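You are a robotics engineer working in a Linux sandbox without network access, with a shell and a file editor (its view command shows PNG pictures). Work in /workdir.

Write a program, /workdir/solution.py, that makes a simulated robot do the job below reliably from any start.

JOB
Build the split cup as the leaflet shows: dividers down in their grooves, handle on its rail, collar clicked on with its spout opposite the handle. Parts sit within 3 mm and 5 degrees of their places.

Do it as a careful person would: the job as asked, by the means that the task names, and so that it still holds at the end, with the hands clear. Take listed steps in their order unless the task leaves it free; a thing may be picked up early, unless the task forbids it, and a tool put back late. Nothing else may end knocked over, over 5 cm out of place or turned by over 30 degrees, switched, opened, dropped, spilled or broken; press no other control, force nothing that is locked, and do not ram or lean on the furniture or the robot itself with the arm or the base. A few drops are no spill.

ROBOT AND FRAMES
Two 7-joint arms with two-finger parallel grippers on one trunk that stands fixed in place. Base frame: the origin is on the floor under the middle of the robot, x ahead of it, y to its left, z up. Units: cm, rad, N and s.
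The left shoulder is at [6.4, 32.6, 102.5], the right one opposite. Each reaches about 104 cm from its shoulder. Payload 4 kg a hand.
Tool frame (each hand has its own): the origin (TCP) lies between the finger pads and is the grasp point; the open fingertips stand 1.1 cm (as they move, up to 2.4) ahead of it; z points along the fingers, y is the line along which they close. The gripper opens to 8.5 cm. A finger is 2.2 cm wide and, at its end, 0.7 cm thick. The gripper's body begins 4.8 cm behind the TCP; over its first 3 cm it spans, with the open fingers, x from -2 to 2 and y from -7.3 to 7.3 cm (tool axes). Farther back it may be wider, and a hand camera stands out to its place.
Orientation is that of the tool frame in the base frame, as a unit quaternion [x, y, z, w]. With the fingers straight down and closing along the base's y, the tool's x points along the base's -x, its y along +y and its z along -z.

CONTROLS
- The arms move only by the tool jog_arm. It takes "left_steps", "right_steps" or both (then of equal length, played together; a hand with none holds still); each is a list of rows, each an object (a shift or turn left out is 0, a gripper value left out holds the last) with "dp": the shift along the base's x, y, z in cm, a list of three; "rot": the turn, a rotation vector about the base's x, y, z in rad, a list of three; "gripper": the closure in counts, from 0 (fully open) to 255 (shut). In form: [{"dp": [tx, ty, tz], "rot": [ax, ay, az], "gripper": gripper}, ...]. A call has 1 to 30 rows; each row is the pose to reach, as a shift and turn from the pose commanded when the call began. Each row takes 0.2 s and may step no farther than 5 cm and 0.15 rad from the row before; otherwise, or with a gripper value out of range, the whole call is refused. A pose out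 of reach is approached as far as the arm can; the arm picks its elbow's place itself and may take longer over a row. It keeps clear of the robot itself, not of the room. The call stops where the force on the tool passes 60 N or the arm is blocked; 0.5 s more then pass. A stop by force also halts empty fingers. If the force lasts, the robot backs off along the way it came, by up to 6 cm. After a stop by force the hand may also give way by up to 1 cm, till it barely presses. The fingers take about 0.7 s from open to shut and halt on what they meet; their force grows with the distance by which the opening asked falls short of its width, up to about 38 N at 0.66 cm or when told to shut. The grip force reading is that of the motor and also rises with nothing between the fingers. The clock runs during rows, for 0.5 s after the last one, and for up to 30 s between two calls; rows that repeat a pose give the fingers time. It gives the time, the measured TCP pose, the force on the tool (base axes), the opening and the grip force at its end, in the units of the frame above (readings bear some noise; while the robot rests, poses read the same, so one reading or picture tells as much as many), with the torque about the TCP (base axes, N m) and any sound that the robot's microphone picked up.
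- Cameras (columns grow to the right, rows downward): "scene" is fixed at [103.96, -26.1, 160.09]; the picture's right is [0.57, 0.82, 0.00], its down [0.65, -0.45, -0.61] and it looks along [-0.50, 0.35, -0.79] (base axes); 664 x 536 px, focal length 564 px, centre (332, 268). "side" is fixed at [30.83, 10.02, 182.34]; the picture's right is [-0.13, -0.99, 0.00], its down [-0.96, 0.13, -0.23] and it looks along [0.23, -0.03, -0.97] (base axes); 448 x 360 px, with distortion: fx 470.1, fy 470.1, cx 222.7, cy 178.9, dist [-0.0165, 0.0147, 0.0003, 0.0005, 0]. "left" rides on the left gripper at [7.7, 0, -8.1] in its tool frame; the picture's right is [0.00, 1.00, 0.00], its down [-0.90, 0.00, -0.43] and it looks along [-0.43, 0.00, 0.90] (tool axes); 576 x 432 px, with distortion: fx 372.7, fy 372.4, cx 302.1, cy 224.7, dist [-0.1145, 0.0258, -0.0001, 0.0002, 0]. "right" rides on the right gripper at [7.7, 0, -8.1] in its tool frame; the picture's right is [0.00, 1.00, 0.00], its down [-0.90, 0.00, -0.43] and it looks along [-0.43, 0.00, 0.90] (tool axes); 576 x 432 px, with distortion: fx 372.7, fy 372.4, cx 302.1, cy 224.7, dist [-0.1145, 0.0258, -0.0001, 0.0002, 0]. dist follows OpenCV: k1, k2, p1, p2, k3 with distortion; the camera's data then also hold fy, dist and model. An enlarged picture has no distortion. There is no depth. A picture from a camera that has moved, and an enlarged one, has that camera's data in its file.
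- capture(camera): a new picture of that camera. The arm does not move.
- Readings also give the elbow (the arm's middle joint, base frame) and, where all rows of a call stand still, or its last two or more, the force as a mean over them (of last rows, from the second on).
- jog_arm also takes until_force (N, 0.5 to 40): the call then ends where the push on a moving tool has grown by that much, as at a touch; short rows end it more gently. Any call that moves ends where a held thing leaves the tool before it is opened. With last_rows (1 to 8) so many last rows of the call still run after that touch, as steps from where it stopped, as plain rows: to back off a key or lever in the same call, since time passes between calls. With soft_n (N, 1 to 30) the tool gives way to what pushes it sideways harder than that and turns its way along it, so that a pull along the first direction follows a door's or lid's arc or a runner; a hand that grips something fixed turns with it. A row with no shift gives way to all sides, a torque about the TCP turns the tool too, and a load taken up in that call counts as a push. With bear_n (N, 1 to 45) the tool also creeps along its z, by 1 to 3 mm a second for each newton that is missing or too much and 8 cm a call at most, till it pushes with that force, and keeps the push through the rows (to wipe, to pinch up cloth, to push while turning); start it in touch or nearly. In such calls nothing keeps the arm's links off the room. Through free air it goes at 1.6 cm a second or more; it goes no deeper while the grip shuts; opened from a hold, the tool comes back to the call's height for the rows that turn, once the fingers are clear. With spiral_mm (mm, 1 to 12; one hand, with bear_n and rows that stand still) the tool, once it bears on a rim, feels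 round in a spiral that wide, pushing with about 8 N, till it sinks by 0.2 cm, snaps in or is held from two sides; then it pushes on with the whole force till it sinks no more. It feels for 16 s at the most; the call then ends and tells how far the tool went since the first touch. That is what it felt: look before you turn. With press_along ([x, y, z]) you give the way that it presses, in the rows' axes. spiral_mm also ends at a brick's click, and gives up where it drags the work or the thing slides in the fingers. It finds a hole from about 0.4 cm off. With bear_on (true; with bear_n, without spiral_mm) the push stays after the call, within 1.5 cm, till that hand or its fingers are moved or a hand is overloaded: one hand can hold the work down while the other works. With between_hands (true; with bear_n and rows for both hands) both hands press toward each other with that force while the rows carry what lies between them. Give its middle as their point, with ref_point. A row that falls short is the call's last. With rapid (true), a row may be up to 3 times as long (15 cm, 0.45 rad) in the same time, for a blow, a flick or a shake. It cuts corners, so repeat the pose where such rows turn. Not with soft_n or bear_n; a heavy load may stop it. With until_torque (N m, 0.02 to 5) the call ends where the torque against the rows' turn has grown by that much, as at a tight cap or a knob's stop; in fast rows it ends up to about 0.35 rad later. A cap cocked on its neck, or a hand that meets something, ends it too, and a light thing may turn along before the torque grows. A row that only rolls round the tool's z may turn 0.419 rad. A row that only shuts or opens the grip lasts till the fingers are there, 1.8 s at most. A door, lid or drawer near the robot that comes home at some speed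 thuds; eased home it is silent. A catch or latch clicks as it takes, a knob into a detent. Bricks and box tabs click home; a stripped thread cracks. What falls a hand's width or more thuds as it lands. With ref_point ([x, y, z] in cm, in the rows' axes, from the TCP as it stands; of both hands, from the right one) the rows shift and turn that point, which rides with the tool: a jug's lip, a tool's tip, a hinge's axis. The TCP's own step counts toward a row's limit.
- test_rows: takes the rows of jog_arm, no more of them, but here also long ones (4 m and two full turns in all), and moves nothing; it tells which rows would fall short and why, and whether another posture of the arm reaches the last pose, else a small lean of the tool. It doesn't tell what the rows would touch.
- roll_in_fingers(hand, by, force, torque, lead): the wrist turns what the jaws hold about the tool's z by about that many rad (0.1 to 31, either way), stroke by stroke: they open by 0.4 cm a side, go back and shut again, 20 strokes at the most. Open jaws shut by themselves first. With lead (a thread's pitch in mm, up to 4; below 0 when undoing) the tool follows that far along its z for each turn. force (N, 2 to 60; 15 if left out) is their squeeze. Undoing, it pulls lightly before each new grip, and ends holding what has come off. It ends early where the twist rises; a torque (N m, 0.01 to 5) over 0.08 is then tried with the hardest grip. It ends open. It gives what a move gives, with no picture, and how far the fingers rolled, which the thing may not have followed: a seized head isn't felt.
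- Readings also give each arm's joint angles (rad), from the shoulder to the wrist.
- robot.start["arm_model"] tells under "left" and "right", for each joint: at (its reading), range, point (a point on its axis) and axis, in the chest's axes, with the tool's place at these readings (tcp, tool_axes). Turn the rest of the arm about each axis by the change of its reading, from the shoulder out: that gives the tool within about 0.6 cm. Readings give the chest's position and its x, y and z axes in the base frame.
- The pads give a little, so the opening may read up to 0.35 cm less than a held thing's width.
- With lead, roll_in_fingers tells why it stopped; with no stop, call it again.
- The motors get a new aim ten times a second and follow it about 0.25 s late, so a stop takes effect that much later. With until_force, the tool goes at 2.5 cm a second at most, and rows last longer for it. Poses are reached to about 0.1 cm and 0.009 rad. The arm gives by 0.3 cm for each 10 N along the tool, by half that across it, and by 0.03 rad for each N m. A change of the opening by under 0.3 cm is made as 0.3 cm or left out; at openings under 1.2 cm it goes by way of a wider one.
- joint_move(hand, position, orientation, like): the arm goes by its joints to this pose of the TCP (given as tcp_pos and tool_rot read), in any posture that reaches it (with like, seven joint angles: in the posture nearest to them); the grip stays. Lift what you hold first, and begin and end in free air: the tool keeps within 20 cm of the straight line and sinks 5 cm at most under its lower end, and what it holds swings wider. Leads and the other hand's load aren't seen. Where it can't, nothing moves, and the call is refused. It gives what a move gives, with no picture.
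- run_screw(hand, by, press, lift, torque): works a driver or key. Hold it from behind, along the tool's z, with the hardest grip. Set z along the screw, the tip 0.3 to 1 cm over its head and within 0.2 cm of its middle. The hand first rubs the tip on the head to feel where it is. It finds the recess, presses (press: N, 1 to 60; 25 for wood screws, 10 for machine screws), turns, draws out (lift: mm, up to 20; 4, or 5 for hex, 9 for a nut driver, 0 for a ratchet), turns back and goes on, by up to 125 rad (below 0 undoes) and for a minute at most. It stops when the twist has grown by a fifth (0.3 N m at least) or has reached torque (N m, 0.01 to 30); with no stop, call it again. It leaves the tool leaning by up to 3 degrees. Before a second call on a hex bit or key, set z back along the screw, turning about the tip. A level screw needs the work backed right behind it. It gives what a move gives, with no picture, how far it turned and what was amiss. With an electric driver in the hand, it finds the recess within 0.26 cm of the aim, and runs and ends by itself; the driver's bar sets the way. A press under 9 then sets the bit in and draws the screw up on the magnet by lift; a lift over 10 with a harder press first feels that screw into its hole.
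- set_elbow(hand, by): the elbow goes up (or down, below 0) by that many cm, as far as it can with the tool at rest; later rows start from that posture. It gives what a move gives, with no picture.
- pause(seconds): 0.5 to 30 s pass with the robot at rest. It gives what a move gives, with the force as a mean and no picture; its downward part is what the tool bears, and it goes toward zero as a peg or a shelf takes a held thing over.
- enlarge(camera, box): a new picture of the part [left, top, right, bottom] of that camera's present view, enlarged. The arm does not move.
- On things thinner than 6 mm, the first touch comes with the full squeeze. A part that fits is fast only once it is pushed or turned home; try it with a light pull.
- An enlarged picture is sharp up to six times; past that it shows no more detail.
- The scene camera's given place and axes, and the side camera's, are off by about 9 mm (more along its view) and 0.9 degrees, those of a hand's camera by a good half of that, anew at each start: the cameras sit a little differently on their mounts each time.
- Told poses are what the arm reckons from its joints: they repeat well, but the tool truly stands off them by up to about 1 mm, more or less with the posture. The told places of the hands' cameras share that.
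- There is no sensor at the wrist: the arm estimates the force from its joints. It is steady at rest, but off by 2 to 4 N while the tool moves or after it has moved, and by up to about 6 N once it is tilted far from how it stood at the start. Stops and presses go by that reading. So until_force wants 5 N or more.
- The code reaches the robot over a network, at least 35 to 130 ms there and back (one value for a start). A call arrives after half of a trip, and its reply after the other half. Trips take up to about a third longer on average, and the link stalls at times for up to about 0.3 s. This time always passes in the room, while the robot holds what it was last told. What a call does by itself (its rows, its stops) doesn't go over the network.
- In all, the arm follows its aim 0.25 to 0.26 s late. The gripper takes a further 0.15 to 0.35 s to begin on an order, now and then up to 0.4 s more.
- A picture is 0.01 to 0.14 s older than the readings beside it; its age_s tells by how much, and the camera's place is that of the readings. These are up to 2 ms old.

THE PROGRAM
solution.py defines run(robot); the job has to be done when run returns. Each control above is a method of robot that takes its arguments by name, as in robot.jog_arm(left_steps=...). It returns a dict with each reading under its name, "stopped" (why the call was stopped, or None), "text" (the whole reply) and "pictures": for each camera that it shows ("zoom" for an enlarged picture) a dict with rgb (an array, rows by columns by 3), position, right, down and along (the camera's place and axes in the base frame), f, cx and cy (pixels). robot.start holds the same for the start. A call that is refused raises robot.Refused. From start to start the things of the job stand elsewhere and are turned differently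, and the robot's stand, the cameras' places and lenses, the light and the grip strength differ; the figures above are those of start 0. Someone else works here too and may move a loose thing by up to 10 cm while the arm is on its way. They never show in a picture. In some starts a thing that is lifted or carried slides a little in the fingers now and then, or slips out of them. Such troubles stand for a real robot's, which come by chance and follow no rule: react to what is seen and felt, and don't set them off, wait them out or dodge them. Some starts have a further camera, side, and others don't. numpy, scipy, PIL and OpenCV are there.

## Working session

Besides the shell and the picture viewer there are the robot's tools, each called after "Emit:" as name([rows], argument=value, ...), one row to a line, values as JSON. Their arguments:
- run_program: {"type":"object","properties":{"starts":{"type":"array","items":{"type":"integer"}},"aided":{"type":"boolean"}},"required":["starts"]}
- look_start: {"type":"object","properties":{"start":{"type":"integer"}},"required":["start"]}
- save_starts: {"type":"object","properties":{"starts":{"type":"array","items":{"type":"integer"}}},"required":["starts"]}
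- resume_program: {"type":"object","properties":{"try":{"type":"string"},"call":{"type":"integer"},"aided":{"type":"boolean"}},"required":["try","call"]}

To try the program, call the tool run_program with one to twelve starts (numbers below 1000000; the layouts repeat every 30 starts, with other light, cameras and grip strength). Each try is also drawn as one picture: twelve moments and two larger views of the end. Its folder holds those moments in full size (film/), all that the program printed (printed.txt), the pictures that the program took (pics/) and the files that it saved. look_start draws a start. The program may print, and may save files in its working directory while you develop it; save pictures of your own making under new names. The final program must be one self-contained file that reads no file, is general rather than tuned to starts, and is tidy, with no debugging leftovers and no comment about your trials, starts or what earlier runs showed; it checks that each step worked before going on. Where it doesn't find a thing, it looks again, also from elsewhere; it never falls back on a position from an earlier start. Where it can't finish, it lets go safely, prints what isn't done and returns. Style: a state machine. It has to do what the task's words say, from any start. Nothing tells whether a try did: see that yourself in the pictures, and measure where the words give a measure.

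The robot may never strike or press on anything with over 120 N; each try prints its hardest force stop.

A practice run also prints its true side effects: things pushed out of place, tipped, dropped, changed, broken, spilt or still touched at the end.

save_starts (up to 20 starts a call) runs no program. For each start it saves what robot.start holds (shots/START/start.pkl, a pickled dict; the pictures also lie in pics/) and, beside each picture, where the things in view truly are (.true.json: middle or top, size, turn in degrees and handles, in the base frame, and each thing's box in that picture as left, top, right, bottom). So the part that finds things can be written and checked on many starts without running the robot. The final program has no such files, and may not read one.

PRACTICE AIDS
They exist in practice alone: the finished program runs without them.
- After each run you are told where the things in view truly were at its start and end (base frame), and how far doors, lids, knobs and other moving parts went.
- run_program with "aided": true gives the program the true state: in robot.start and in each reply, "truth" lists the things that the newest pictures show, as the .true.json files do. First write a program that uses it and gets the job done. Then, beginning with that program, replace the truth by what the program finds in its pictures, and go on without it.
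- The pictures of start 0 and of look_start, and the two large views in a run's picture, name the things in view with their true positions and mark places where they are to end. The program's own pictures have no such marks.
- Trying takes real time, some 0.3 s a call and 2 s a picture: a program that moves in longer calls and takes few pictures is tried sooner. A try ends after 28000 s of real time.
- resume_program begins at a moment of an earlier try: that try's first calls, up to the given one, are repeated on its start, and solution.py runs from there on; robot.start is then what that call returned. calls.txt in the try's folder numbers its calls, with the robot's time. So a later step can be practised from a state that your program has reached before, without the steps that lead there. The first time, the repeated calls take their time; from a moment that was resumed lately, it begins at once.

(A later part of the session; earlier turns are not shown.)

```bash
cd /workdir && cp -r src bak/src_m && cat src/i_job.py
```

```text
# ---------------------------------------------------------------- the job

SURVEY_POSES = ((45, 0, 114, 0), (56, 14, 112, 0), (50, 30, 114, 15))  # x, y outward, z, heading
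CUP_VIEWS = ((30, 25, 34), (70, 5, 28), (115, 15, 25), (170, -25, 22), (220, 0, 23),
             (270, 10, 21), (315, 28, 28))  # heading from the bearing, pitch, distance
PART_VIEWS = ((28, 27), (60, 2), (125, 10), (-35, 15))  # heading from the part's face, pitch
RAIL_HEADING, FARTHEST_CUP = rad(-115), 67.5
ABOVE, HOVER, PINCH_DEPTH, MOST_SLIDE = 3.0, 0.5, 1.2, 2.0
TOUCH = 7.0
PROBES = ((0, 0), (0, 0.13), (0, -0.13), (0.11, 0), (-0.11, 0), (0, 0.25), (0, -0.25))
PUSHES = ((10, 0.5), (15, 1.6))  # force, and how far short of its aim the part may stop at that force
FINE, NEAR, ROUGH, WIDE = (0.2, 0.1), (0.4, 0.2, 0.1), (0.6, 0.4, 0.2), (1.5, 0.8, 0.4, 0.2, 0.1)
HELD_GUESSES = ((0, 0, FINE), (0, 0, NEAR), (0.6, 0, NEAR), (1.2, 0, NEAR), (0, 0, WIDE),  # sunk, swung
                *((sunk, swung, WIDE) for sunk in (0.5, 1.7, 3) for swung in (0, 18, -18)))
PRESS_STEP, PRESS_DEPTH = 0.2, 3.0
HELD_SPREAD = (0.6, 0.05, 0.6, 0.015, 0.2, 0.015)
SLID = (0.5, 0.5, 0.08, 1e-4, 1e-4, 1e-4)
NUDGED = (0.15, 0.15, 0.08, 1e-4, 1e-4, 0.02)
LOOSE = (0.2, 0.2, 0.2, 0.02, 0.02, 0.02)
TABLE_LEVELS, CUP_LEVELS = (0, 0.45, 0.9, 2.0, 3.3), np.arange(0.4, 11.5, 0.7)  # where a part may rest
PATIENCE = 20  # setbacks and detours
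MISHAPS = (Setback, ValueError, IndexError, TypeError)  # the latter arise from pictures that show too little


class Goal(NamedTuple):
    """A pose to take a thing to, and how awkward it is to go on from there."""

    frame: np.ndarray
    then: object = None  # the state that takes it there
    twin: np.ndarray = None  # if this is its seat, how it is turned in it
    cost: float = 0.0


class Plan(NamedTuple):
    """Which arm takes a thing by which grasp, and where to."""

    arm: Arm
    grasp: Grasp
    goal: Goal
    cost: float


def cheapest(plans):
    return min((plan for plan in plans if plan and plan.cost < math.inf),
               key=lambda plan: plan.cost, default=None)


class Job:
    """The state machine: each state is a method that returns the next one."""

    def __init__(self, robot):
        self.link = Link(robot)
        self.bench = Bench(self.link)
        self.cup = self.bench.cup
        self.overview = []
        self.calibrated = []
        self.thing = self.plan = None
        self.views = []
        self.surveys = 0
        self.patience = PATIENCE

    def run(self):
        state = self.unfold
        while state and self.patience > 0:
            note("STATE", state.__name__, self.thing and self.thing.name, "t", self.link.readings["t"])
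            try:
                state = state()
            except MISHAPS as setback:
                note("" if isinstance(setback, Setback) else "CRASH " + _tb.format_exc())
                print(f"setback in {state.__name__}: {setback}")
                state, self.patience = self.recover, self.patience - 1
        if state:
            self.give_up()

    def holders(self):
        return [arm for arm in self.bench.arms if arm.load]

    def free_arms(self):
        return [arm for arm in self.bench.arms if not arm.load]

    @staticmethod
    def nearest(thing, arms):
        return min(arms, key=lambda arm: math.dist(thing.centre, arm.shoulder))

    # ---- getting to know the bench

    def unfold(self):
        for arm in self.bench.arms:
            arm.unfold()
        return self.survey

    def survey(self):
        """Takes wide pictures from high up and finds the leaflet, the cup and the parts."""
        bench, views = self.bench, []
        aside = np.array([2, -3, 1]) * (self.surveys % 3)
        self.surveys += 1
        for arm in self.free_arms():
            bench.make_way(arm)
            arm.grip(OPEN)
            for *place, heading in SURVEY_POSES:
                place = (place + aside) * (1, arm.side, 1)
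                bench.travel(arm, tool_down(place, rad(heading) * arm.side, rad(13)))
                views.append(bench.view(arm))
        bench.leaflet = bench.leaflet or find_leaflet(
            [(a, b) for a, b in itertools.pairwise(views) if a.mount is b.mount])
        if bench.leaflet is None:
            raise Setback("the leaflet was not found")
        bench.set_cup(self.find_cup(views))
        if not self.calibrated:
            bench.table = self.cup.frame[2, 3]
        self.overview = views if len(views) > len(SURVEY_POSES) else []
        self.map_bench()
        return self.inspect if self.nearest(self.cup, self.free_arms()) in self.calibrated else self.calibrate

    def find_cup(self, views):
        """Roughly where the cup stands, told by its rim or by the collar that covers it."""
        bench, collar, last_seen = self.bench, self.bench.collar, self.cup.frame
        tables = np.array([bench.table] if self.calibrated else TABLE_HEIGHTS)
        grid = Grid((35, -50), (self.leaflet_foot(tables.mean()), 50), 0.2)
        score, rim = find_rim(views, grid, tables + CUP_HEIGHT)
        note("rim", score, rim)
        if score > 0.2:
            heading = 0 if last_seen is None else heading_of(last_seen[:3, 0])
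            return pose(rim - UP * CUP_HEIGHT, UP * heading)
        if self.thing not in bench.parts:
            raise Setback("the cup was not found")
        grid = Grid(self.cup.centre - 12, self.cup.centre + 12, 0.5)
        score, frame = search(collar.shape, collar.tint, [shift(z=bench.table) @ collar.seat], views, grid)[0]
        note("collar on cup", score, desc(frame), off(collar, frame))
        return frame @ inverse(collar.seat) if self.thing is collar and score > 0.58 else last_seen

    def leaflet_foot(self, z):
        normal, offset = self.bench.leaflet
        return -(offset + normal[2] * z) / normal[0]

    def map_bench(self, known=()):
        """Finds the table's edge, the boards and, roughly, the loose parts in the overview."""
        bench, views = self.bench, self.overview
        if not views:
            return
        foot = self.leaflet_foot(bench.table)
        bench.edge = find_table_edge(views, Grid((foot - 35, -25), (foot - 12, 35), 0.4), bench.table)
        grid = bench.grid = Grid((bench.edge, -60), (foot, 60), 0.5)
        masks = [tint_mask(view, "wood").astype(np.float32) for view in views]
        wood = grid.blend(views, masks, bench.table + BOARD_THICKNESS, doubt=0.1) > 0.35
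        bench.wood = fill_boards(wood)
        for tint in dict.fromkeys(part.tint for part in bench.parts):
            self.find_loose([part for part in bench.parts
                             if part.tint == tint and not part.seated and part not in known])
        if self.thing not in bench.parts:
            bench.slots = [pose(part.frame[:3, 3], UP * heading_of(part.frame[:3, 0]))
                           for part in bench.dividers if part.frame is not None]
        note("table", bench.table, "edge", bench.edge, "foot", foot)

    def find_loose(self, alike):
        """Finds parts that look alike in the overview; the one nearest to the robot comes first."""
        bench, grid, frames = self.bench, self.bench.grid, []
        likely = np.where(bench.wood, 1, 0.88) * (grid.distance(self.cup.frame[:3, 3]) > 5)
        for part in alike:
            if part.missed is not None:
                likely[grid.distance(part.missed) < 5] *= 0.8
        for part in alike:
            lies = part.lies if self.thing in alike else part.lies[:2]
            rests = [part.resting(way, bench.table + 0.6) for way in lies]
            score, frame = search(part.shape, part.tint, rests, self.overview, grid, likely)[0]
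            likely *= grid.distance(apply(frame, part.middle)) > 5
            frames += [frame] * (score > 0.37)
            note("coarse", part.name, round(score, 2), desc(frame), off(part, frame))
        for part, frame in itertools.zip_longest(alike, sorted(frames, key=lambda found: found[0, 3])):
            part.frame = frame

    def calibrate(self):
        """Goes round the empty cup with a hand's camera, to measure it and how that camera sits."""
        bench, cup, views = self.bench, self.cup, []
        arm = self.nearest(cup, [arm for arm in bench.arms if arm not in self.calibrated])
        bench.make_way(arm)
        for standpoint in CUP_VIEWS:
            views.append(self.look_at_cup(arm, *standpoint, margin=1.5))
            bench.block(views, [])
            centre_on_rim(views[-1], cup.frame)
            frame, _ = fit(bench.cup_model(RIM), views, cup.frame, UNTURNED, ROUGH, mount=arm.mount)
            agreement = fit(bench.cup_model(RIM), views[-1:], frame, SLID, FINE)[1]
            note("view", round(agreement, 2), desc(frame), mdesc(arm.mount.error))
            if agreement < 0.5:
                arm.mount.error = np.eye(4)
                raise Setback("the cup is not where it was")
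            bench.set_cup(frame)
        self.measure_cup(views, arm.mount)
        bench.table = cup.frame[2, 3]
        self.calibrated.append(arm)
        self.map_bench()
        return self.choose

    def inspect(self):
        """Measures the cup anew from close by, and sees whether the part in work is in or on it."""
        bench, cup, part = self.bench, self.cup, self.thing
        arm = self.nearest(cup, self.free_arms())
        bench.make_way(arm)
        views = self.views = [self.look_at_cup(arm, *standpoint, margin=4) for standpoint in CUP_VIEWS[:3]]
        missing = part in bench.parts and not self.holders()
        if missing:
            part.seated, part.frame = False, None
            self.measure_loose(part, cup.centre)
        bench.block(views, bench.bodies(but=(cup,)))
        frame, agreement = best_fit([fit(model, views, cup.frame, UNTURNED, ROUGH)
                                     for model in (bench.cup_model(RIM)[:1], bench.cup_model(RIM))])
        if agreement < 0.7 and part is cup:  # it may have come down on a board's edge
            frame, agreement = fit(bench.cup_model(RIM), views, frame, TILTED, WIDE)
        note("inspect", round(agreement, 2), desc(frame))
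        if agreement < 0.45:
            raise Setback("the cup is not where it was")
        bench.set_cup(frame)
        self.measure_cup(views)
        on_cup = missing and (self.settle(part, views) or part.frame is not None)
        self.map_bench(known=[part] if on_cup else [])
        return self.choose

    def look_at_cup(self, arm, turn, pitch, distance, margin):
        heading = arm.bearing(self.cup.centre) + arm.side * rad(turn)
        return self.bench.look(arm, self.cup, heading, rad(pitch), distance, margin)

    def measure_cup(self, views, mount=None):
        """Finds how the cup is turned, and then its exact pose."""
        bench, cup, groups = self.bench, self.cup, (RIM, RIBS)
        bench.block(views, [(cup.shape, cup.frame)])
        turned = best_turn(bench.cup_model(RIBS, RAIL), cup.frame, views)
        turned, _ = best_fit([bench.fit_cup(views, turned @ spin(z=turn), groups, UPRIGHT, (0.15,))
                              for turn in (0, 0.05, -0.05)])
        bench.fit_cup(views, turned, groups, UPRIGHT, (0.15, 0.1), mount=mount)
        note("mount", views[0].mount is bench.arms[0].mount and "left" or "right", mdesc(views[0].mount.error), "-", desc(cup.frame), off(cup, cup.frame))

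    def settle(self, part, views):
        """Tells from the pictures whether the part sits in its place."""
        clicked = part is self.bench.collar and self.link.snapped
        part.seated = self.bench.shows_seated(views, part) or clicked
        self.bench.set_cup(self.cup.frame)
        return part.seated

    # ---- deciding what comes next

    def choose(self):
        bench, cup, self.overview = self.bench, self.cup, []
        if self.holders():
            return self.plan.goal.then
        empty = not any(part.frame is not None and bench.is_over_cup(part.centre) for part in bench.parts)
        if cup.seat is None or (empty and any(np.greater(apart(cup.frame, cup.seat), (1.5, rad(20))))):
            self.thing = cup
            return self.plan_cup
        if len(self.calibrated) < 2:
            return self.calibrate
        self.thing = next((part for part in bench.parts if not part.seated), bench.collar)
        if not self.thing.seated:
            return self.locate
        return self.finish if self.link.snapped else self.press

    def plan_cup(self):
        """Picks a bare spot that both arms reach well, with the rail toward the robot."""
        bench = self.bench
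        spots, room = bench.level_spots(6.5, but=(self.cup,))
        if len(spots) == 0:
            raise Setback("there is no free spot for the cup")
        awkward = bench.reach(spots) + 1.3 * bench.brink(spots) + 2 * np.maximum(0, 12 - room)
        awkward += np.maximum(0, spots[:, 0] - FARTHEST_CUP)
        self.cup.seat = pose(spots[awkward.argmin()], (0, 0, RAIL_HEADING))
        self.plan = self.best_plan(self.cup, self.calibrated, [Goal(self.cup.seat, self.set_down)], rise=1.5)
        if self.plan is None:
            raise Setback("the cup is out of reach")
        self.views = []
        return self.approach

    def locate(self):
        """Measures the part from close by and plans how to take it."""
        bench, part = self.bench, self.thing
        if part.frame is None:
            raise Setback(f"the {part.name} was not found")
        arm = self.nearest(part, bench.arms)
        bench.make_way(arm)
        bearing, self.views = arm.bearing(part.centre), []
        face = wrap(2 * (heading_of(part.frame[:3, 1]) - bearing)) / 2
        for turn, pitch in PART_VIEWS:
            heading = bearing + np.clip(face, -0.4, 0.4) + arm.side * rad(turn)
            self.views = self.views[-1:] + [bench.look(arm, part, heading, rad(pitch), 26, margin=3)]
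            if len(self.views) == 2 and self.measure_loose(part, part.centre):
                break
        else:
            part.missed = part.centre
            raise Setback(f"the {part.name} is not where it was")
        self.plan = self.plan_part(part)
        if self.plan is None:
            raise Setback(f"the {part.name} cannot be taken as it lies")
        return self.approach

    def guess_poses(self, part, centre):
        """The likeliest poses of the part near this point in the latest close views."""
        bench, views, guesses = self.bench, self.views, []
        levels, reach = (CUP_LEVELS, 4.5) if bench.is_over_cup(centre) else (TABLE_LEVELS, 3)
        rests = [part.resting(way, bench.table + z) for way in part.lies for z in levels]
        grid = Grid(centre - reach, centre + reach, 0.2)
        for _, frame in search(part.shape, part.tint, rests, views, grid):
            if len(guesses) < 10 and all(part.turn_between(frame, guess) > rad(20) for guess in guesses):
                guesses.append(frame)
        if part is not bench.collar:
            return guesses
        tilts = [np.eye(4)] + [pose(UP * 0.4, rad(10) * toward(rad(way))) for way in range(0, 360, 60)]
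< truncated lines 305-446 >
...:
        """Brings the fingers in front of the thing, where it rests or in the other hand."""
        bench, thing, arm, grasp = self.bench, self.thing, self.plan.arm, self.plan.grasp
        note("plan", arm.name, round(self.plan.cost, 2), "grasp", mdesc(grasp.frame), grasp.width, "goal", desc(self.plan.goal.frame), self.plan.goal.then.__name__)
        grasp.cost += 1.5  # should this grasp fail, another one is preferred
        if not bench.other(arm).load:
            bench.make_way(arm)
        arm.grip(grasp.opening)
        bench.travel(arm, thing.frame @ grasp.frame @ shift(z=-BACK_OFF))
        self.confirm(arm, thing)
        arm.move(thing.frame @ grasp.frame @ shift(z=-BACK_OFF))
        return self.slide if grasp in thing.touches else self.pick

    def slide(self):
        """Bears lightly on the lying part and draws it along the table."""
        part, arm, goal = self.thing, self.plan.arm, self.plan.goal.frame
        touch = part.frame @ self.plan.grasp.frame
        arm.move(shift(z=HOVER) @ touch, pace=1.0)
        if not arm.feel(shift(z=-PINCH_DEPTH) @ touch, TOUCH - 1, pace=0.15):
            raise Setback(f"the fingertips did not meet the {part.name}")
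        note("touch", mdesc(inverse(touch) @ arm.frame), arm.reading("wrist_force"))
        arm.follow(straight(arm.aim, goal @ inverse(part.frame) @ arm.aim, 0.5),
                   bear_n=TOUCH, press_along=[0, 0, -1])
        note("slid", mdesc(inverse(goal @ self.plan.grasp.frame) @ arm.frame), arm.reading("wrist_force"))
        arm.aim, part.frame = arm.frame, goal
        arm.back_off()
        self.patience -= 1
        return self.locate

    def pick(self):
        """Grips the thing and lifts it, or has the other hand let go of it."""
        bench, thing, arm, grasp = self.bench, self.thing, self.plan.arm, self.plan.grasp
        other, pinch, take = bench.other(arm), grasp not in thing.grasps, thing.frame @ grasp.frame
        if arm.feel(take, TOUCH) and not pinch:
            arm.back_off()
            raise Setback(f"the fingers met something on their way to the {thing.name}")
        if pinch:
            arm.feel(take @ shift(z=PINCH_DEPTH), TOUCH - 1, pace=0.15)
            note("pinch", mdesc(inverse(take) @ arm.frame), arm.gap, arm.reading("wrist_force"))
        arm.grip(grasp.width - 1.3 if pinch else SHUT)
        note("gripped", arm.gap, arm.reading("gripper_force"), arm.reading("wrist_force"), mdesc(inverse(take) @ arm.frame))
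        if not max(0.5 * grasp.width, grasp.width - 1) < arm.gap < grasp.width + 0.6:
            arm.grip(grasp.opening)
            arm.back_off()
            raise Setback(f"the fingers did not close on the {thing.name}")
        arm.load, arm.grasp, arm.taken_from = thing, grasp, thing.frame
        arm.least_gap = max(arm.gap / 3, pinch * (grasp.width - 1))
        arm.in_hand = inverse(grasp.held @ inverse(take) @ arm.frame if pinch else grasp.held)
        if other.load:
            other.release()
        else:
            arm.move(shift(z=bench.lift_height(thing, thing.frame)) @ arm.aim, pace=0.7)
        note("lifted", arm.gap, arm.reading("wrist_force"))
        return self.plan.goal.then

    def confirm(self, arm, thing):
        """Measures the thing once more, with the camera of the hand that is about to take it."""
        bench, is_cup = self.bench, thing is self.cup
        view = bench.view(arm, surround(apply(thing.frame, thing.outline), 1.0))
        model = bench.cup_model(RIM, RIBS) if is_cup else thing.model
        for earlier in self.views:
            earlier.looseness = 3.0
        frame, _ = fit(model, self.views + [view], thing.frame, NUDGED if is_cup else LOOSE, (0.4, 0.2, 0.1))
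        agreement = agreement_at(model, [view], frame)
        note("before grasp", round(agreement, 2), mdesc(inverse(thing.frame) @ frame), off(thing, frame))
        if agreement < 0.4:
            raise Setback(f"the {thing.name} has been moved")
        thing.frame = frame

    def set_down(self):
        self.put(self.plan.arm, self.plan.goal.frame)
        self.patience -= 1
        return self.choose

    def put(self, arm, frame):
        """Sets what the hand holds down at this pose."""
        bench, thing, target = self.bench, arm.load, frame @ inverse(arm.in_hand)
        bench.make_way(arm)
        bench.travel(arm, bench.holding_over(arm, frame))
        arm.feel(shift(z=-0.4) @ target, TOUCH - 1, pace=0.25)
        note("set down", mdesc(inverse(frame) @ thing.frame), arm.gap)
        arm.release()
        thing.frame = frame

    def hand_over(self):
        """Holds the part out to the other hand and plans how that one takes it to its seat."""
        bench, part, giver = self.bench, self.thing, self.plan.arm
        taker = bench.other(giver)
        bench.travel(giver, self.plan.goal.frame @ inverse(giver.in_hand))
        self.views = [bench.view(giver, surround(apply(part.frame, part.outline), 1.5))]
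        if giver.grasp.width < 1:  # held by its faces, it shows this camera only its edge
            self.views.append(bench.look(taker, part, taker.bearing(part.centre), rad(28), 26))
        self.measure_held(giver, self.views)
        self.plan = self.plan_seating(part, [taker])
        if self.plan is None:
            raise Setback(f"the {part.name} cannot be handed over")
        return self.approach

    def sight_cup(self, arm, part):
        """Measures the cup anew with both cameras; returns their pictures of it and the part."""
        bench, cup = self.bench, self.cup
        points = np.vstack([apply(cup.frame, cup.shape.points[cup.shape.groups == OUTER_RIM]),
                            apply(part.frame, part.outline)])
        views = [bench.view(a, surround(points, 0.8)) for a in (arm, bench.other(arm))]
        views[1].looseness = 3.0
        before, groups = shift(z=bench.table - cup.frame[2, 3]) @ cup.frame, (RIM, RIBS, RAIL)
        slid, _ = fit(bench.cup_model(RIM), views, before, SLID, (0.9, 0.5))
        guess, _ = best_fit([bench.fit_cup(views, guess, groups, NUDGED, (0.25, 0.15))
                             for guess in (before, slid)])
        _, agreement = bench.fit_cup(views, guess, groups, NUDGED, (0.25, 0.15, 0.1), register=True)
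        note("cup", round(agreement, 2), mdesc(inverse(before) @ cup.frame), off(cup, cup.frame))
        if agreement < 0.3:
            bench.set_cup(before)
            raise Setback("the cup has been moved")
        return views

    def over_seat(self, height):
        """The pose of the part in work this far above its seat."""
        return self.cup.frame @ shift(z=height) @ self.thing.seat @ self.plan.goal.twin

    def align(self):
        """Holds the part just over its seat while the other hand's camera watches from the side."""
        bench, part, arm = self.bench, self.thing, self.plan.arm
        bench.make_way(arm)
        bench.travel(arm, self.over_seat(part.entry + ABOVE) @ inverse(arm.in_hand))
        self.watch(bench.other(arm), part)
        self.measure_held(arm, self.sight_cup(arm, part))
        aside = pose(self.cup.frame[:3, 0] * part.standoff)
        arm.move(aside @ self.over_seat(part.entry + ABOVE) @ inverse(arm.in_hand))
        if arm.feel(aside @ self.over_seat(part.entry + HOVER) @ inverse(arm.in_hand), TOUCH):
            raise Setback(f"the {part.name} met something above its seat")
        for _ in range(4):
            self.measure_held(arm, self.sight_cup(arm, part))
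            hover = self.over_seat(part.entry + HOVER)
            distance, angle = apart(hover, part.frame)
            arm.move(hover @ inverse(arm.in_hand), pace=0.5)
            if distance < 0.2 and angle < 0.03:
                return self.insert
        raise Setback(f"the {part.name} does not come to rest over its seat")

    def measure_held(self, arm, views):
        """Measures the part in the fingers, where it may have slid."""
        part, pivot, fits = arm.load, inverse(arm.in_hand), []
        for sunk, swung, spans in HELD_GUESSES:
            guess = shift(z=-sunk) @ arm.frame @ spin(y=rad(swung)) @ arm.in_hand
            fits.append(fit(part.model, views, guess, HELD_SPREAD, spans, pivot))
            if len(fits) > 2 and best_fit(fits)[1] > 0.8:
                break
        frame, agreement = best_fit(fits)
        note("held", round(agreement, 2), "moved", mdesc(inverse(part.frame) @ frame), "to seat", self.plan.goal.twin is not None and mdesc(inverse(self.over_seat(0)) @ frame), off(part, frame), [round(f[1], 2) for f in fits])
        if agreement < 0.55:
            raise Setback(f"the {part.name} is not seen in the fingers")
        part.frame, arm.in_hand = frame, inverse(arm.frame) @ frame
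        if apart(inverse(arm.in_hand), arm.grasp.held)[0] > MOST_SLIDE and part not in self.bench.dividers:
            raise Setback(f"the {part.name} has slid too far in the fingers")

    def watch(self, arm, part):
        bench, cup = self.bench, self.cup
        entry = cup.frame @ shift(z=part.entry) @ part.seat
        points = apply(entry, part.outline[part.outline[:, 2] < 3])
        across = min((heading_of(k * cup.frame[:3, 1]) for k in (1, -1)), key=abs)
        heading = (across + arm.bearing(cup.centre)) / 2
        arm.grip(OPEN)
        bench.face(arm, points, heading, rad(32), 27, but=(cup, *bench.parts))

    def insert(self):
        """Feels the part into its place, trying a little to the side where it lands on an edge."""
        part, arm = self.thing, self.plan.arm

        def tool_at(height, aside):
            return pose(self.cup.frame[:3, :2] @ aside) @ self.over_seat(height) @ inverse(arm.in_hand)

        def short_of(height, aside, force, pace):
            arm.feel(tool_at(height, aside), force, pace)
            note("lower", round(height, 2), aside, mdesc(inverse(self.over_seat(0)) @ part.frame), arm.reading("wrist_force"), arm.reading("wrist_torque"))
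            return part.frame[2, 3] - self.over_seat(height)[2, 3]

        self.link.snapped = False
        for probe in PROBES:
            arm.move(tool_at(part.entry + HOVER, probe), pace=0.5)
            if short_of(max(part.entry - 1.3, part.drop - 0.1), probe, TOUCH, 0.15) < 0.4:
                break
        else:
            raise Setback(f"the {part.name} did not enter")
        if not part.drop and all(short_of(-0.3, probe, force, 0.4) > slack for force, slack in PUSHES):
            raise Setback(f"the {part.name} did not go down")
        arm.release()
        part.seated = part is self.bench.collar
        return self.check

    def check(self):
        """Makes sure that the part sits in its place, and takes the watching arm away."""
        part, arm = self.thing, self.plan.arm
        if not self.settle(part, self.sight_cup(arm, part)):
            raise Setback(f"the {part.name} is not seen in its place")
        self.bench.make_way(arm)
        return self.choose

    def plan_press(self):
        """A pose in the collar's frame for each hand, at opposite points of its wall."""
        bench, collar, plans = self.bench, self.bench.collar, []
        for angle in (45, 60, 90, 120, 135, 225, 240, 270, 300, 315):
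            leftward, choices = collar.frame[1, :3] @ toward(rad(angle)), []
            if leftward < 0:
                continue
            for arm, side in zip(bench.arms, (0, 180)):
                choices.append(min(
                    ((touch, cost + self.effort(
                        arm, collar, [shift(z=z) @ collar.frame @ touch for z in (0, ABOVE)], SHUT))
                     for touch, cost in collar_presses(rad(angle + side))), key=lambda choice: choice[1]))
            touches, costs = zip(*choices)
            plans.append((touches, sum(costs) + 10 * (1 - leftward)))
        touches, cost = min(plans, key=lambda plan: plan[1])
        note("press plan", [round(p[1], 1) for p in plans], [mdesc(t) for t in touches])
        if cost == math.inf:
            raise Setback("the collar cannot be reached to press it home")
        return touches

    def press(self):
        """Presses the collar with both hands, at opposite sides, until it clicks."""
        bench, collar = self.bench, self.bench.collar
        touches = self.plan_press()
        bench.withdraw()
        for arm, touch in zip(bench.arms, touches):
            arm.grip(SHUT)
            bench.travel(arm, shift(z=ABOVE) @ collar.frame @ touch)
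        views = self.sight_cup(self.plan.arm, collar)
        seen, _ = fit(collar.model, views, collar.frame, NUDGED, NEAR)
        note("before press", _, mdesc(inverse(collar.frame) @ seen), off(collar, seen))
        if apart(seen, collar.frame)[1] > rad(4):
            raise Setback("the collar has turned on the cup")
        for arm, touch in zip(bench.arms, touches):
            arm.move(shift(z=HOVER) @ collar.frame @ touch, pace=1.0)
        for _ in range(round(PRESS_DEPTH / PRESS_STEP)):
            stopped = bench.lift_both(-PRESS_STEP)
            note("   press", [(mdesc(inverse(collar.frame @ t) @ a.frame), a.gap, a.reading("wrist_force")) for a, t in zip(bench.arms, touches)])
            if stopped or self.link.snapped:
                break
        for _ in range(3):
            bench.lift_both(min(4, (collar.frame @ touches[0])[2, 3] + ABOVE - bench.arms[0].aim[2, 3]))
        if not self.link.snapped:
            raise Setback("the collar did not click")
        return self.check

    # ---- ends

    def let_go(self):
        """Lowers what a hand holds until it rests, and opens."""
        for arm in self.holders():
            arm.feel(shift(z=self.bench.table - arm.aim[2, 3]) @ arm.aim, TOUCH, pace=0.25)
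            arm.release()

    def recover(self):
        """Takes the hands out of the work, to look at everything again.

        A divider held by its tab stays in the hand; anything else is put back and taken anew.
        """
        try:
            self.bench.withdraw()
            if any(arm.load not in self.bench.dividers or arm.grasp not in arm.load.grasps
                   for arm in self.holders()):
                self.put_back()
        except NoWay:
            self.let_go()
        self.bench.withdraw()
        return self.survey

    def finish(self):
        self.bench.withdraw()
        print("the split cup is built")

    def put_back(self):
        for arm in self.holders():
            self.put(arm, arm.taken_from)

    def give_up(self):
        """Puts down what is in hand, takes the arms away and tells what is left to do."""
        for step in (self.bench.withdraw, self.put_back, self.let_go, self.bench.withdraw):
            with contextlib.suppress(*MISHAPS):
                step()
        undone = [f"{part.name} not in place" for part in self.bench.parts if not part.seated]
        undone += ["collar not clicked on"] * (not self.link.snapped)
        print("not done:", ", ".join(undone) or "the arms are not parked")


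def run(robot):
    Job(robot).run()
```

```bash
cd /workdir && sed -n 298,450p src/i_job.py
```

```text
        grid = Grid(centre - reach, centre + reach, 0.2)
        for _, frame in search(part.shape, part.tint, rests, views, grid):
            if len(guesses) < 10 and all(part.turn_between(frame, guess) > rad(20) for guess in guesses):
                guesses.append(frame)
        if part is not bench.collar:
            return guesses
        tilts = [np.eye(4)] + [pose(UP * 0.4, rad(10) * toward(rad(way))) for way in range(0, 360, 60)]
        ring, _ = best_fit([fit([Edges(part.shape, (BODY,))], views, guesses[0] @ tilt, TILTED,
                                (1.0, 0.7, 0.4, 0.2)) for tilt in tilts])
        turned = [best_turn([Edges(part.shape, groups)], ring, views, 2.5) for groups in ((SPOUT,), None)]
        return [*turned, ring]

    def measure_loose(self, part, centre):
        """Fits the part, near this point, to the latest close views. Returns whether they show it."""
        taken, fits = [other.centre for other in self.bench.parts if other.seated], [(None, 0)]
        for guess in self.guess_poses(part, centre):
            for wide in ((), (1.0,)):
                frame, agreement = fit(part.model, self.views, guess, FREE, wide + (0.6, 0.4, 0.2, 0.1))
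                if all(math.dist(apply(frame, part.middle), place) > 0.7 for place in taken):
                    fits.append((frame, agreement))
            if best_fit(fits)[1] > 0.8:
                break
        frame, agreement = best_fit(fits)
        note("loose", part.name, [round(f[1], 2) for f in fits[1:]], agreement and desc(frame), agreement and off(part, frame))
        if agreement < 0.72:
            return False
        part.frame = max((frame @ twin for twin in part.twins), key=lambda twin: twin[2, 2])
        return True

    def effort(self, arm, thing, frames, opening):
        """How awkward these tool poses are; infinite if one is out of reach or not clear."""
        strain = max(arm.strain(frame) for frame in frames)
        if strain > 1:
            return math.inf
        room = self.bench.clearance(arm, frames, opening, but=(thing,))
        return 4 * strain ** 2 + max(0, 0.6 - room) if room > 0.05 else math.inf

    def best_plan(self, thing, arms, goals, rise, source=None, grasps=None):
        """The easiest way to take the thing from the source to one of the goals, or None."""
        bench, best = self.bench, None
        source = thing.frame if source is None else source
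        lift = shift(z=bench.lift_height(thing, source))
        grasps = sorted(thing.grasps if grasps is None else grasps, key=lambda grasp: grasp.cost)
        for grasp, arm in itertools.product(grasps, arms):
            if best and best.cost <= grasp.cost + min(goal.cost for goal in goals):
                break
            take = source @ grasp.frame
            if take[2, 2] > -0.3 or arm.strain(take) > 1:
                continue
            ends = [(goal, [shift(z=z) @ goal.frame @ grasp.held for z in (0, rise)]) for goal in goals]
            ends = [(goal, poses) for goal, poses in ends
                    if poses[0][2, 2] < -0.3 and max(map(arm.strain, poses)) <= 1]
            approach = [take, take @ shift(z=-BACK_OFF)]
            if not ends or (bench.other(arm).load
                            and bench.separation(arm, approach, grasp.opening)[0] < 0.3):
                continue
            cost = grasp.cost + self.effort(arm, thing, [*approach, lift @ take], grasp.opening)
            if cost < (best.cost if best else math.inf):
                best = cheapest([best] + [
                    Plan(arm, grasp, goal, cost + goal.cost + self.effort(arm, thing, poses, grasp.width)
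                         + 0.3 * abs(arm.posture(take)[2] - arm.posture(poses[0])[2]))
                    for goal, poses in ends])
        return best

    def plan_part(self, part):
        """The most direct of the plans that bring the part nearer to its seat, or None."""
        restage = self.plan_hand_over if part.pinches else self.plan_standing
        return (self.plan_seating(part, self.bench.arms) or restage(part)
                or self.plan_sliding(part) or self.plan_laying(part))

    def plan_seating(self, part, arms, source=None):
        seats = [Goal(self.cup.frame @ shift(z=part.drop) @ part.seat @ twin, self.align, twin)
                 for twin in part.twins]
        return self.best_plan(part, arms, seats, part.entry + ABOVE, source)

    def stages(self, part, arms, frames, then):
        """As goals, those of the poses from which one of these arms can take the part to its seat."""
        plans = [self.plan_seating(part, arms, frame) for frame in frames]
        return [Goal(frame, then, cost=plan.cost) for frame, plan in zip(frames, plans) if plan]

    def free_spots(self, part):
        """A few level spots near the part, in reach and with room round them, the best first."""
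        bench = self.bench
        spots, room = bench.level_spots(np.ptp(part.box[:, 0]) / 2 + 2, but=(part,), on_wood=True)
        awkward = bench.reach(spots) + 2 * bench.brink(spots) + 3 * np.maximum(0, 11 - room)
        awkward += np.linalg.norm(spots - part.centre, axis=1)
        return spots[awkward.argsort()][:60:12]

    def plan_standing(self, part):
        """A plan to stand the part on a free spot from which it can be taken to its seat."""
        arms, lying = self.bench.arms, part.frame
        for x, y, z in self.free_spots(part):
            goals = self.stages(part, arms, [shift(x, y) @ part.resting(spin(z=rad(turn)), z)
                                             for turn in range(0, 360, 30)], self.set_down)
            plans = [self.best_plan(part, arms, goals, ABOVE, lying @ twin) for twin in part.twins]
            for twin, plan in zip(part.twins, plans):
                if plan and plan is cheapest(plans):
                    part.frame = lying @ twin
                    return plan
        return None

    def plan_hand_over(self, part):
        """A plan to lift the fallen part and hold its tab out to the other hand, close by."""
        bench, (x, y, _) = self.bench, part.centre
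        if not self.best_plan(part, bench.arms, [Goal(part.frame)], 0, grasps=part.pinches):
            return None
        spots = [np.array([max(x, bench.edge + 8), y, bench.table + 1]), *self.free_spots(part)]
        places = [spot + UP * height for spot in spots for height in (5, 8, 11, 15)]
        for place in sorted(places, key=lambda place: math.dist(place, part.centre) + place[2]):
            plans = []
            for taker in bench.arms:
                frames = [pose(place, UP * rad(turn) * taker.side) @ spin(y=rad(45)) @ spin(z=rad(face))
                          @ shift(z=-3) for turn in (65, 90, 115) for face in (90, -90, 0, 180)]
                goals = [goal._replace(cost=goal.cost + 2 * apart(goal.frame, part.frame)[1])
                         for goal in self.stages(part, [taker], frames, self.hand_over)]
                plans.append(self.best_plan(part, [bench.other(taker)], goals, ABOVE, grasps=part.pinches))
            if cheapest(plans):
                return cheapest(plans)
        return None

    def open_lies(self, part, frames, then):
        """As goals, those of the lying poses at which the part is easily picked up."""
        easy = [grasp for grasp in part.pinches if abs(grasp.frame[1, 2]) > 0.99] or part.grasps
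        plans = [self.best_plan(part, self.bench.arms, [Goal(frame)], 0, frame, easy) for frame in frames]
        return [Goal(frame, then, cost=3 * plan.cost + math.dist(apply(frame, part.middle), part.centre) / 4)
                for frame, plan in zip(frames, plans) if plan]

    def plan_sliding(self, part):
        """A plan to slide the hemmed-in part, if it lies flat, to where there is room round it."""
        if not part.touches or abs(part.frame[2, 1]) < 0.95:
            return None
        bench, steps = self.bench, (0, 2, -2, 4.5, -4.5, 7, -7)
        frames = [pose(part.centre + (x, y, 0), UP * rad(turn)) @ pose(-part.centre) @ part.frame
                  for x, y, turn in itertools.product(steps, steps, range(-90, 91, 30))
                  if x >= min(0, bench.edge + 7 - part.centre[0])]
        goals = self.open_lies(part, [frame for frame in frames if bench.can_slide(part, frame)], self.slide)
        goals = sorted(goals, key=lambda goal: goal.cost)[:8]
        return self.best_plan(part, bench.arms, goals, ABOVE, grasps=part.touches)

    def plan_laying(self, part):
        """A plan to take the hemmed-in part out and lay it down on a free spot."""
        frames = [shift(x, y) @ part.resting(spin(z=rad(turn)) @ spin(x=rad(tilt)), z)
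                  for x, y, z in self.free_spots(part) for turn in range(0, 360, 45) for tilt in (90, -90)]
        return self.best_plan(part, self.bench.arms, self.open_lies(part, frames, self.set_down), ABOVE,
                              grasps=[*part.end_pinches, *part.pinches])

    # ---- moving a thing

    def approach(self):
        """Brings the fingers in front of the thing, where it rests or in the other hand."""
        bench, thing, arm, grasp = self.bench, self.thing, self.plan.arm, self.plan.grasp
        note("plan", arm.name, round(self.plan.cost, 2), "grasp", mdesc(grasp.frame), grasp.width, "goal", desc(self.plan.goal.frame), self.plan.goal.then.__name__)
        grasp.cost += 1.5  # should this grasp fail, another one is preferred
```

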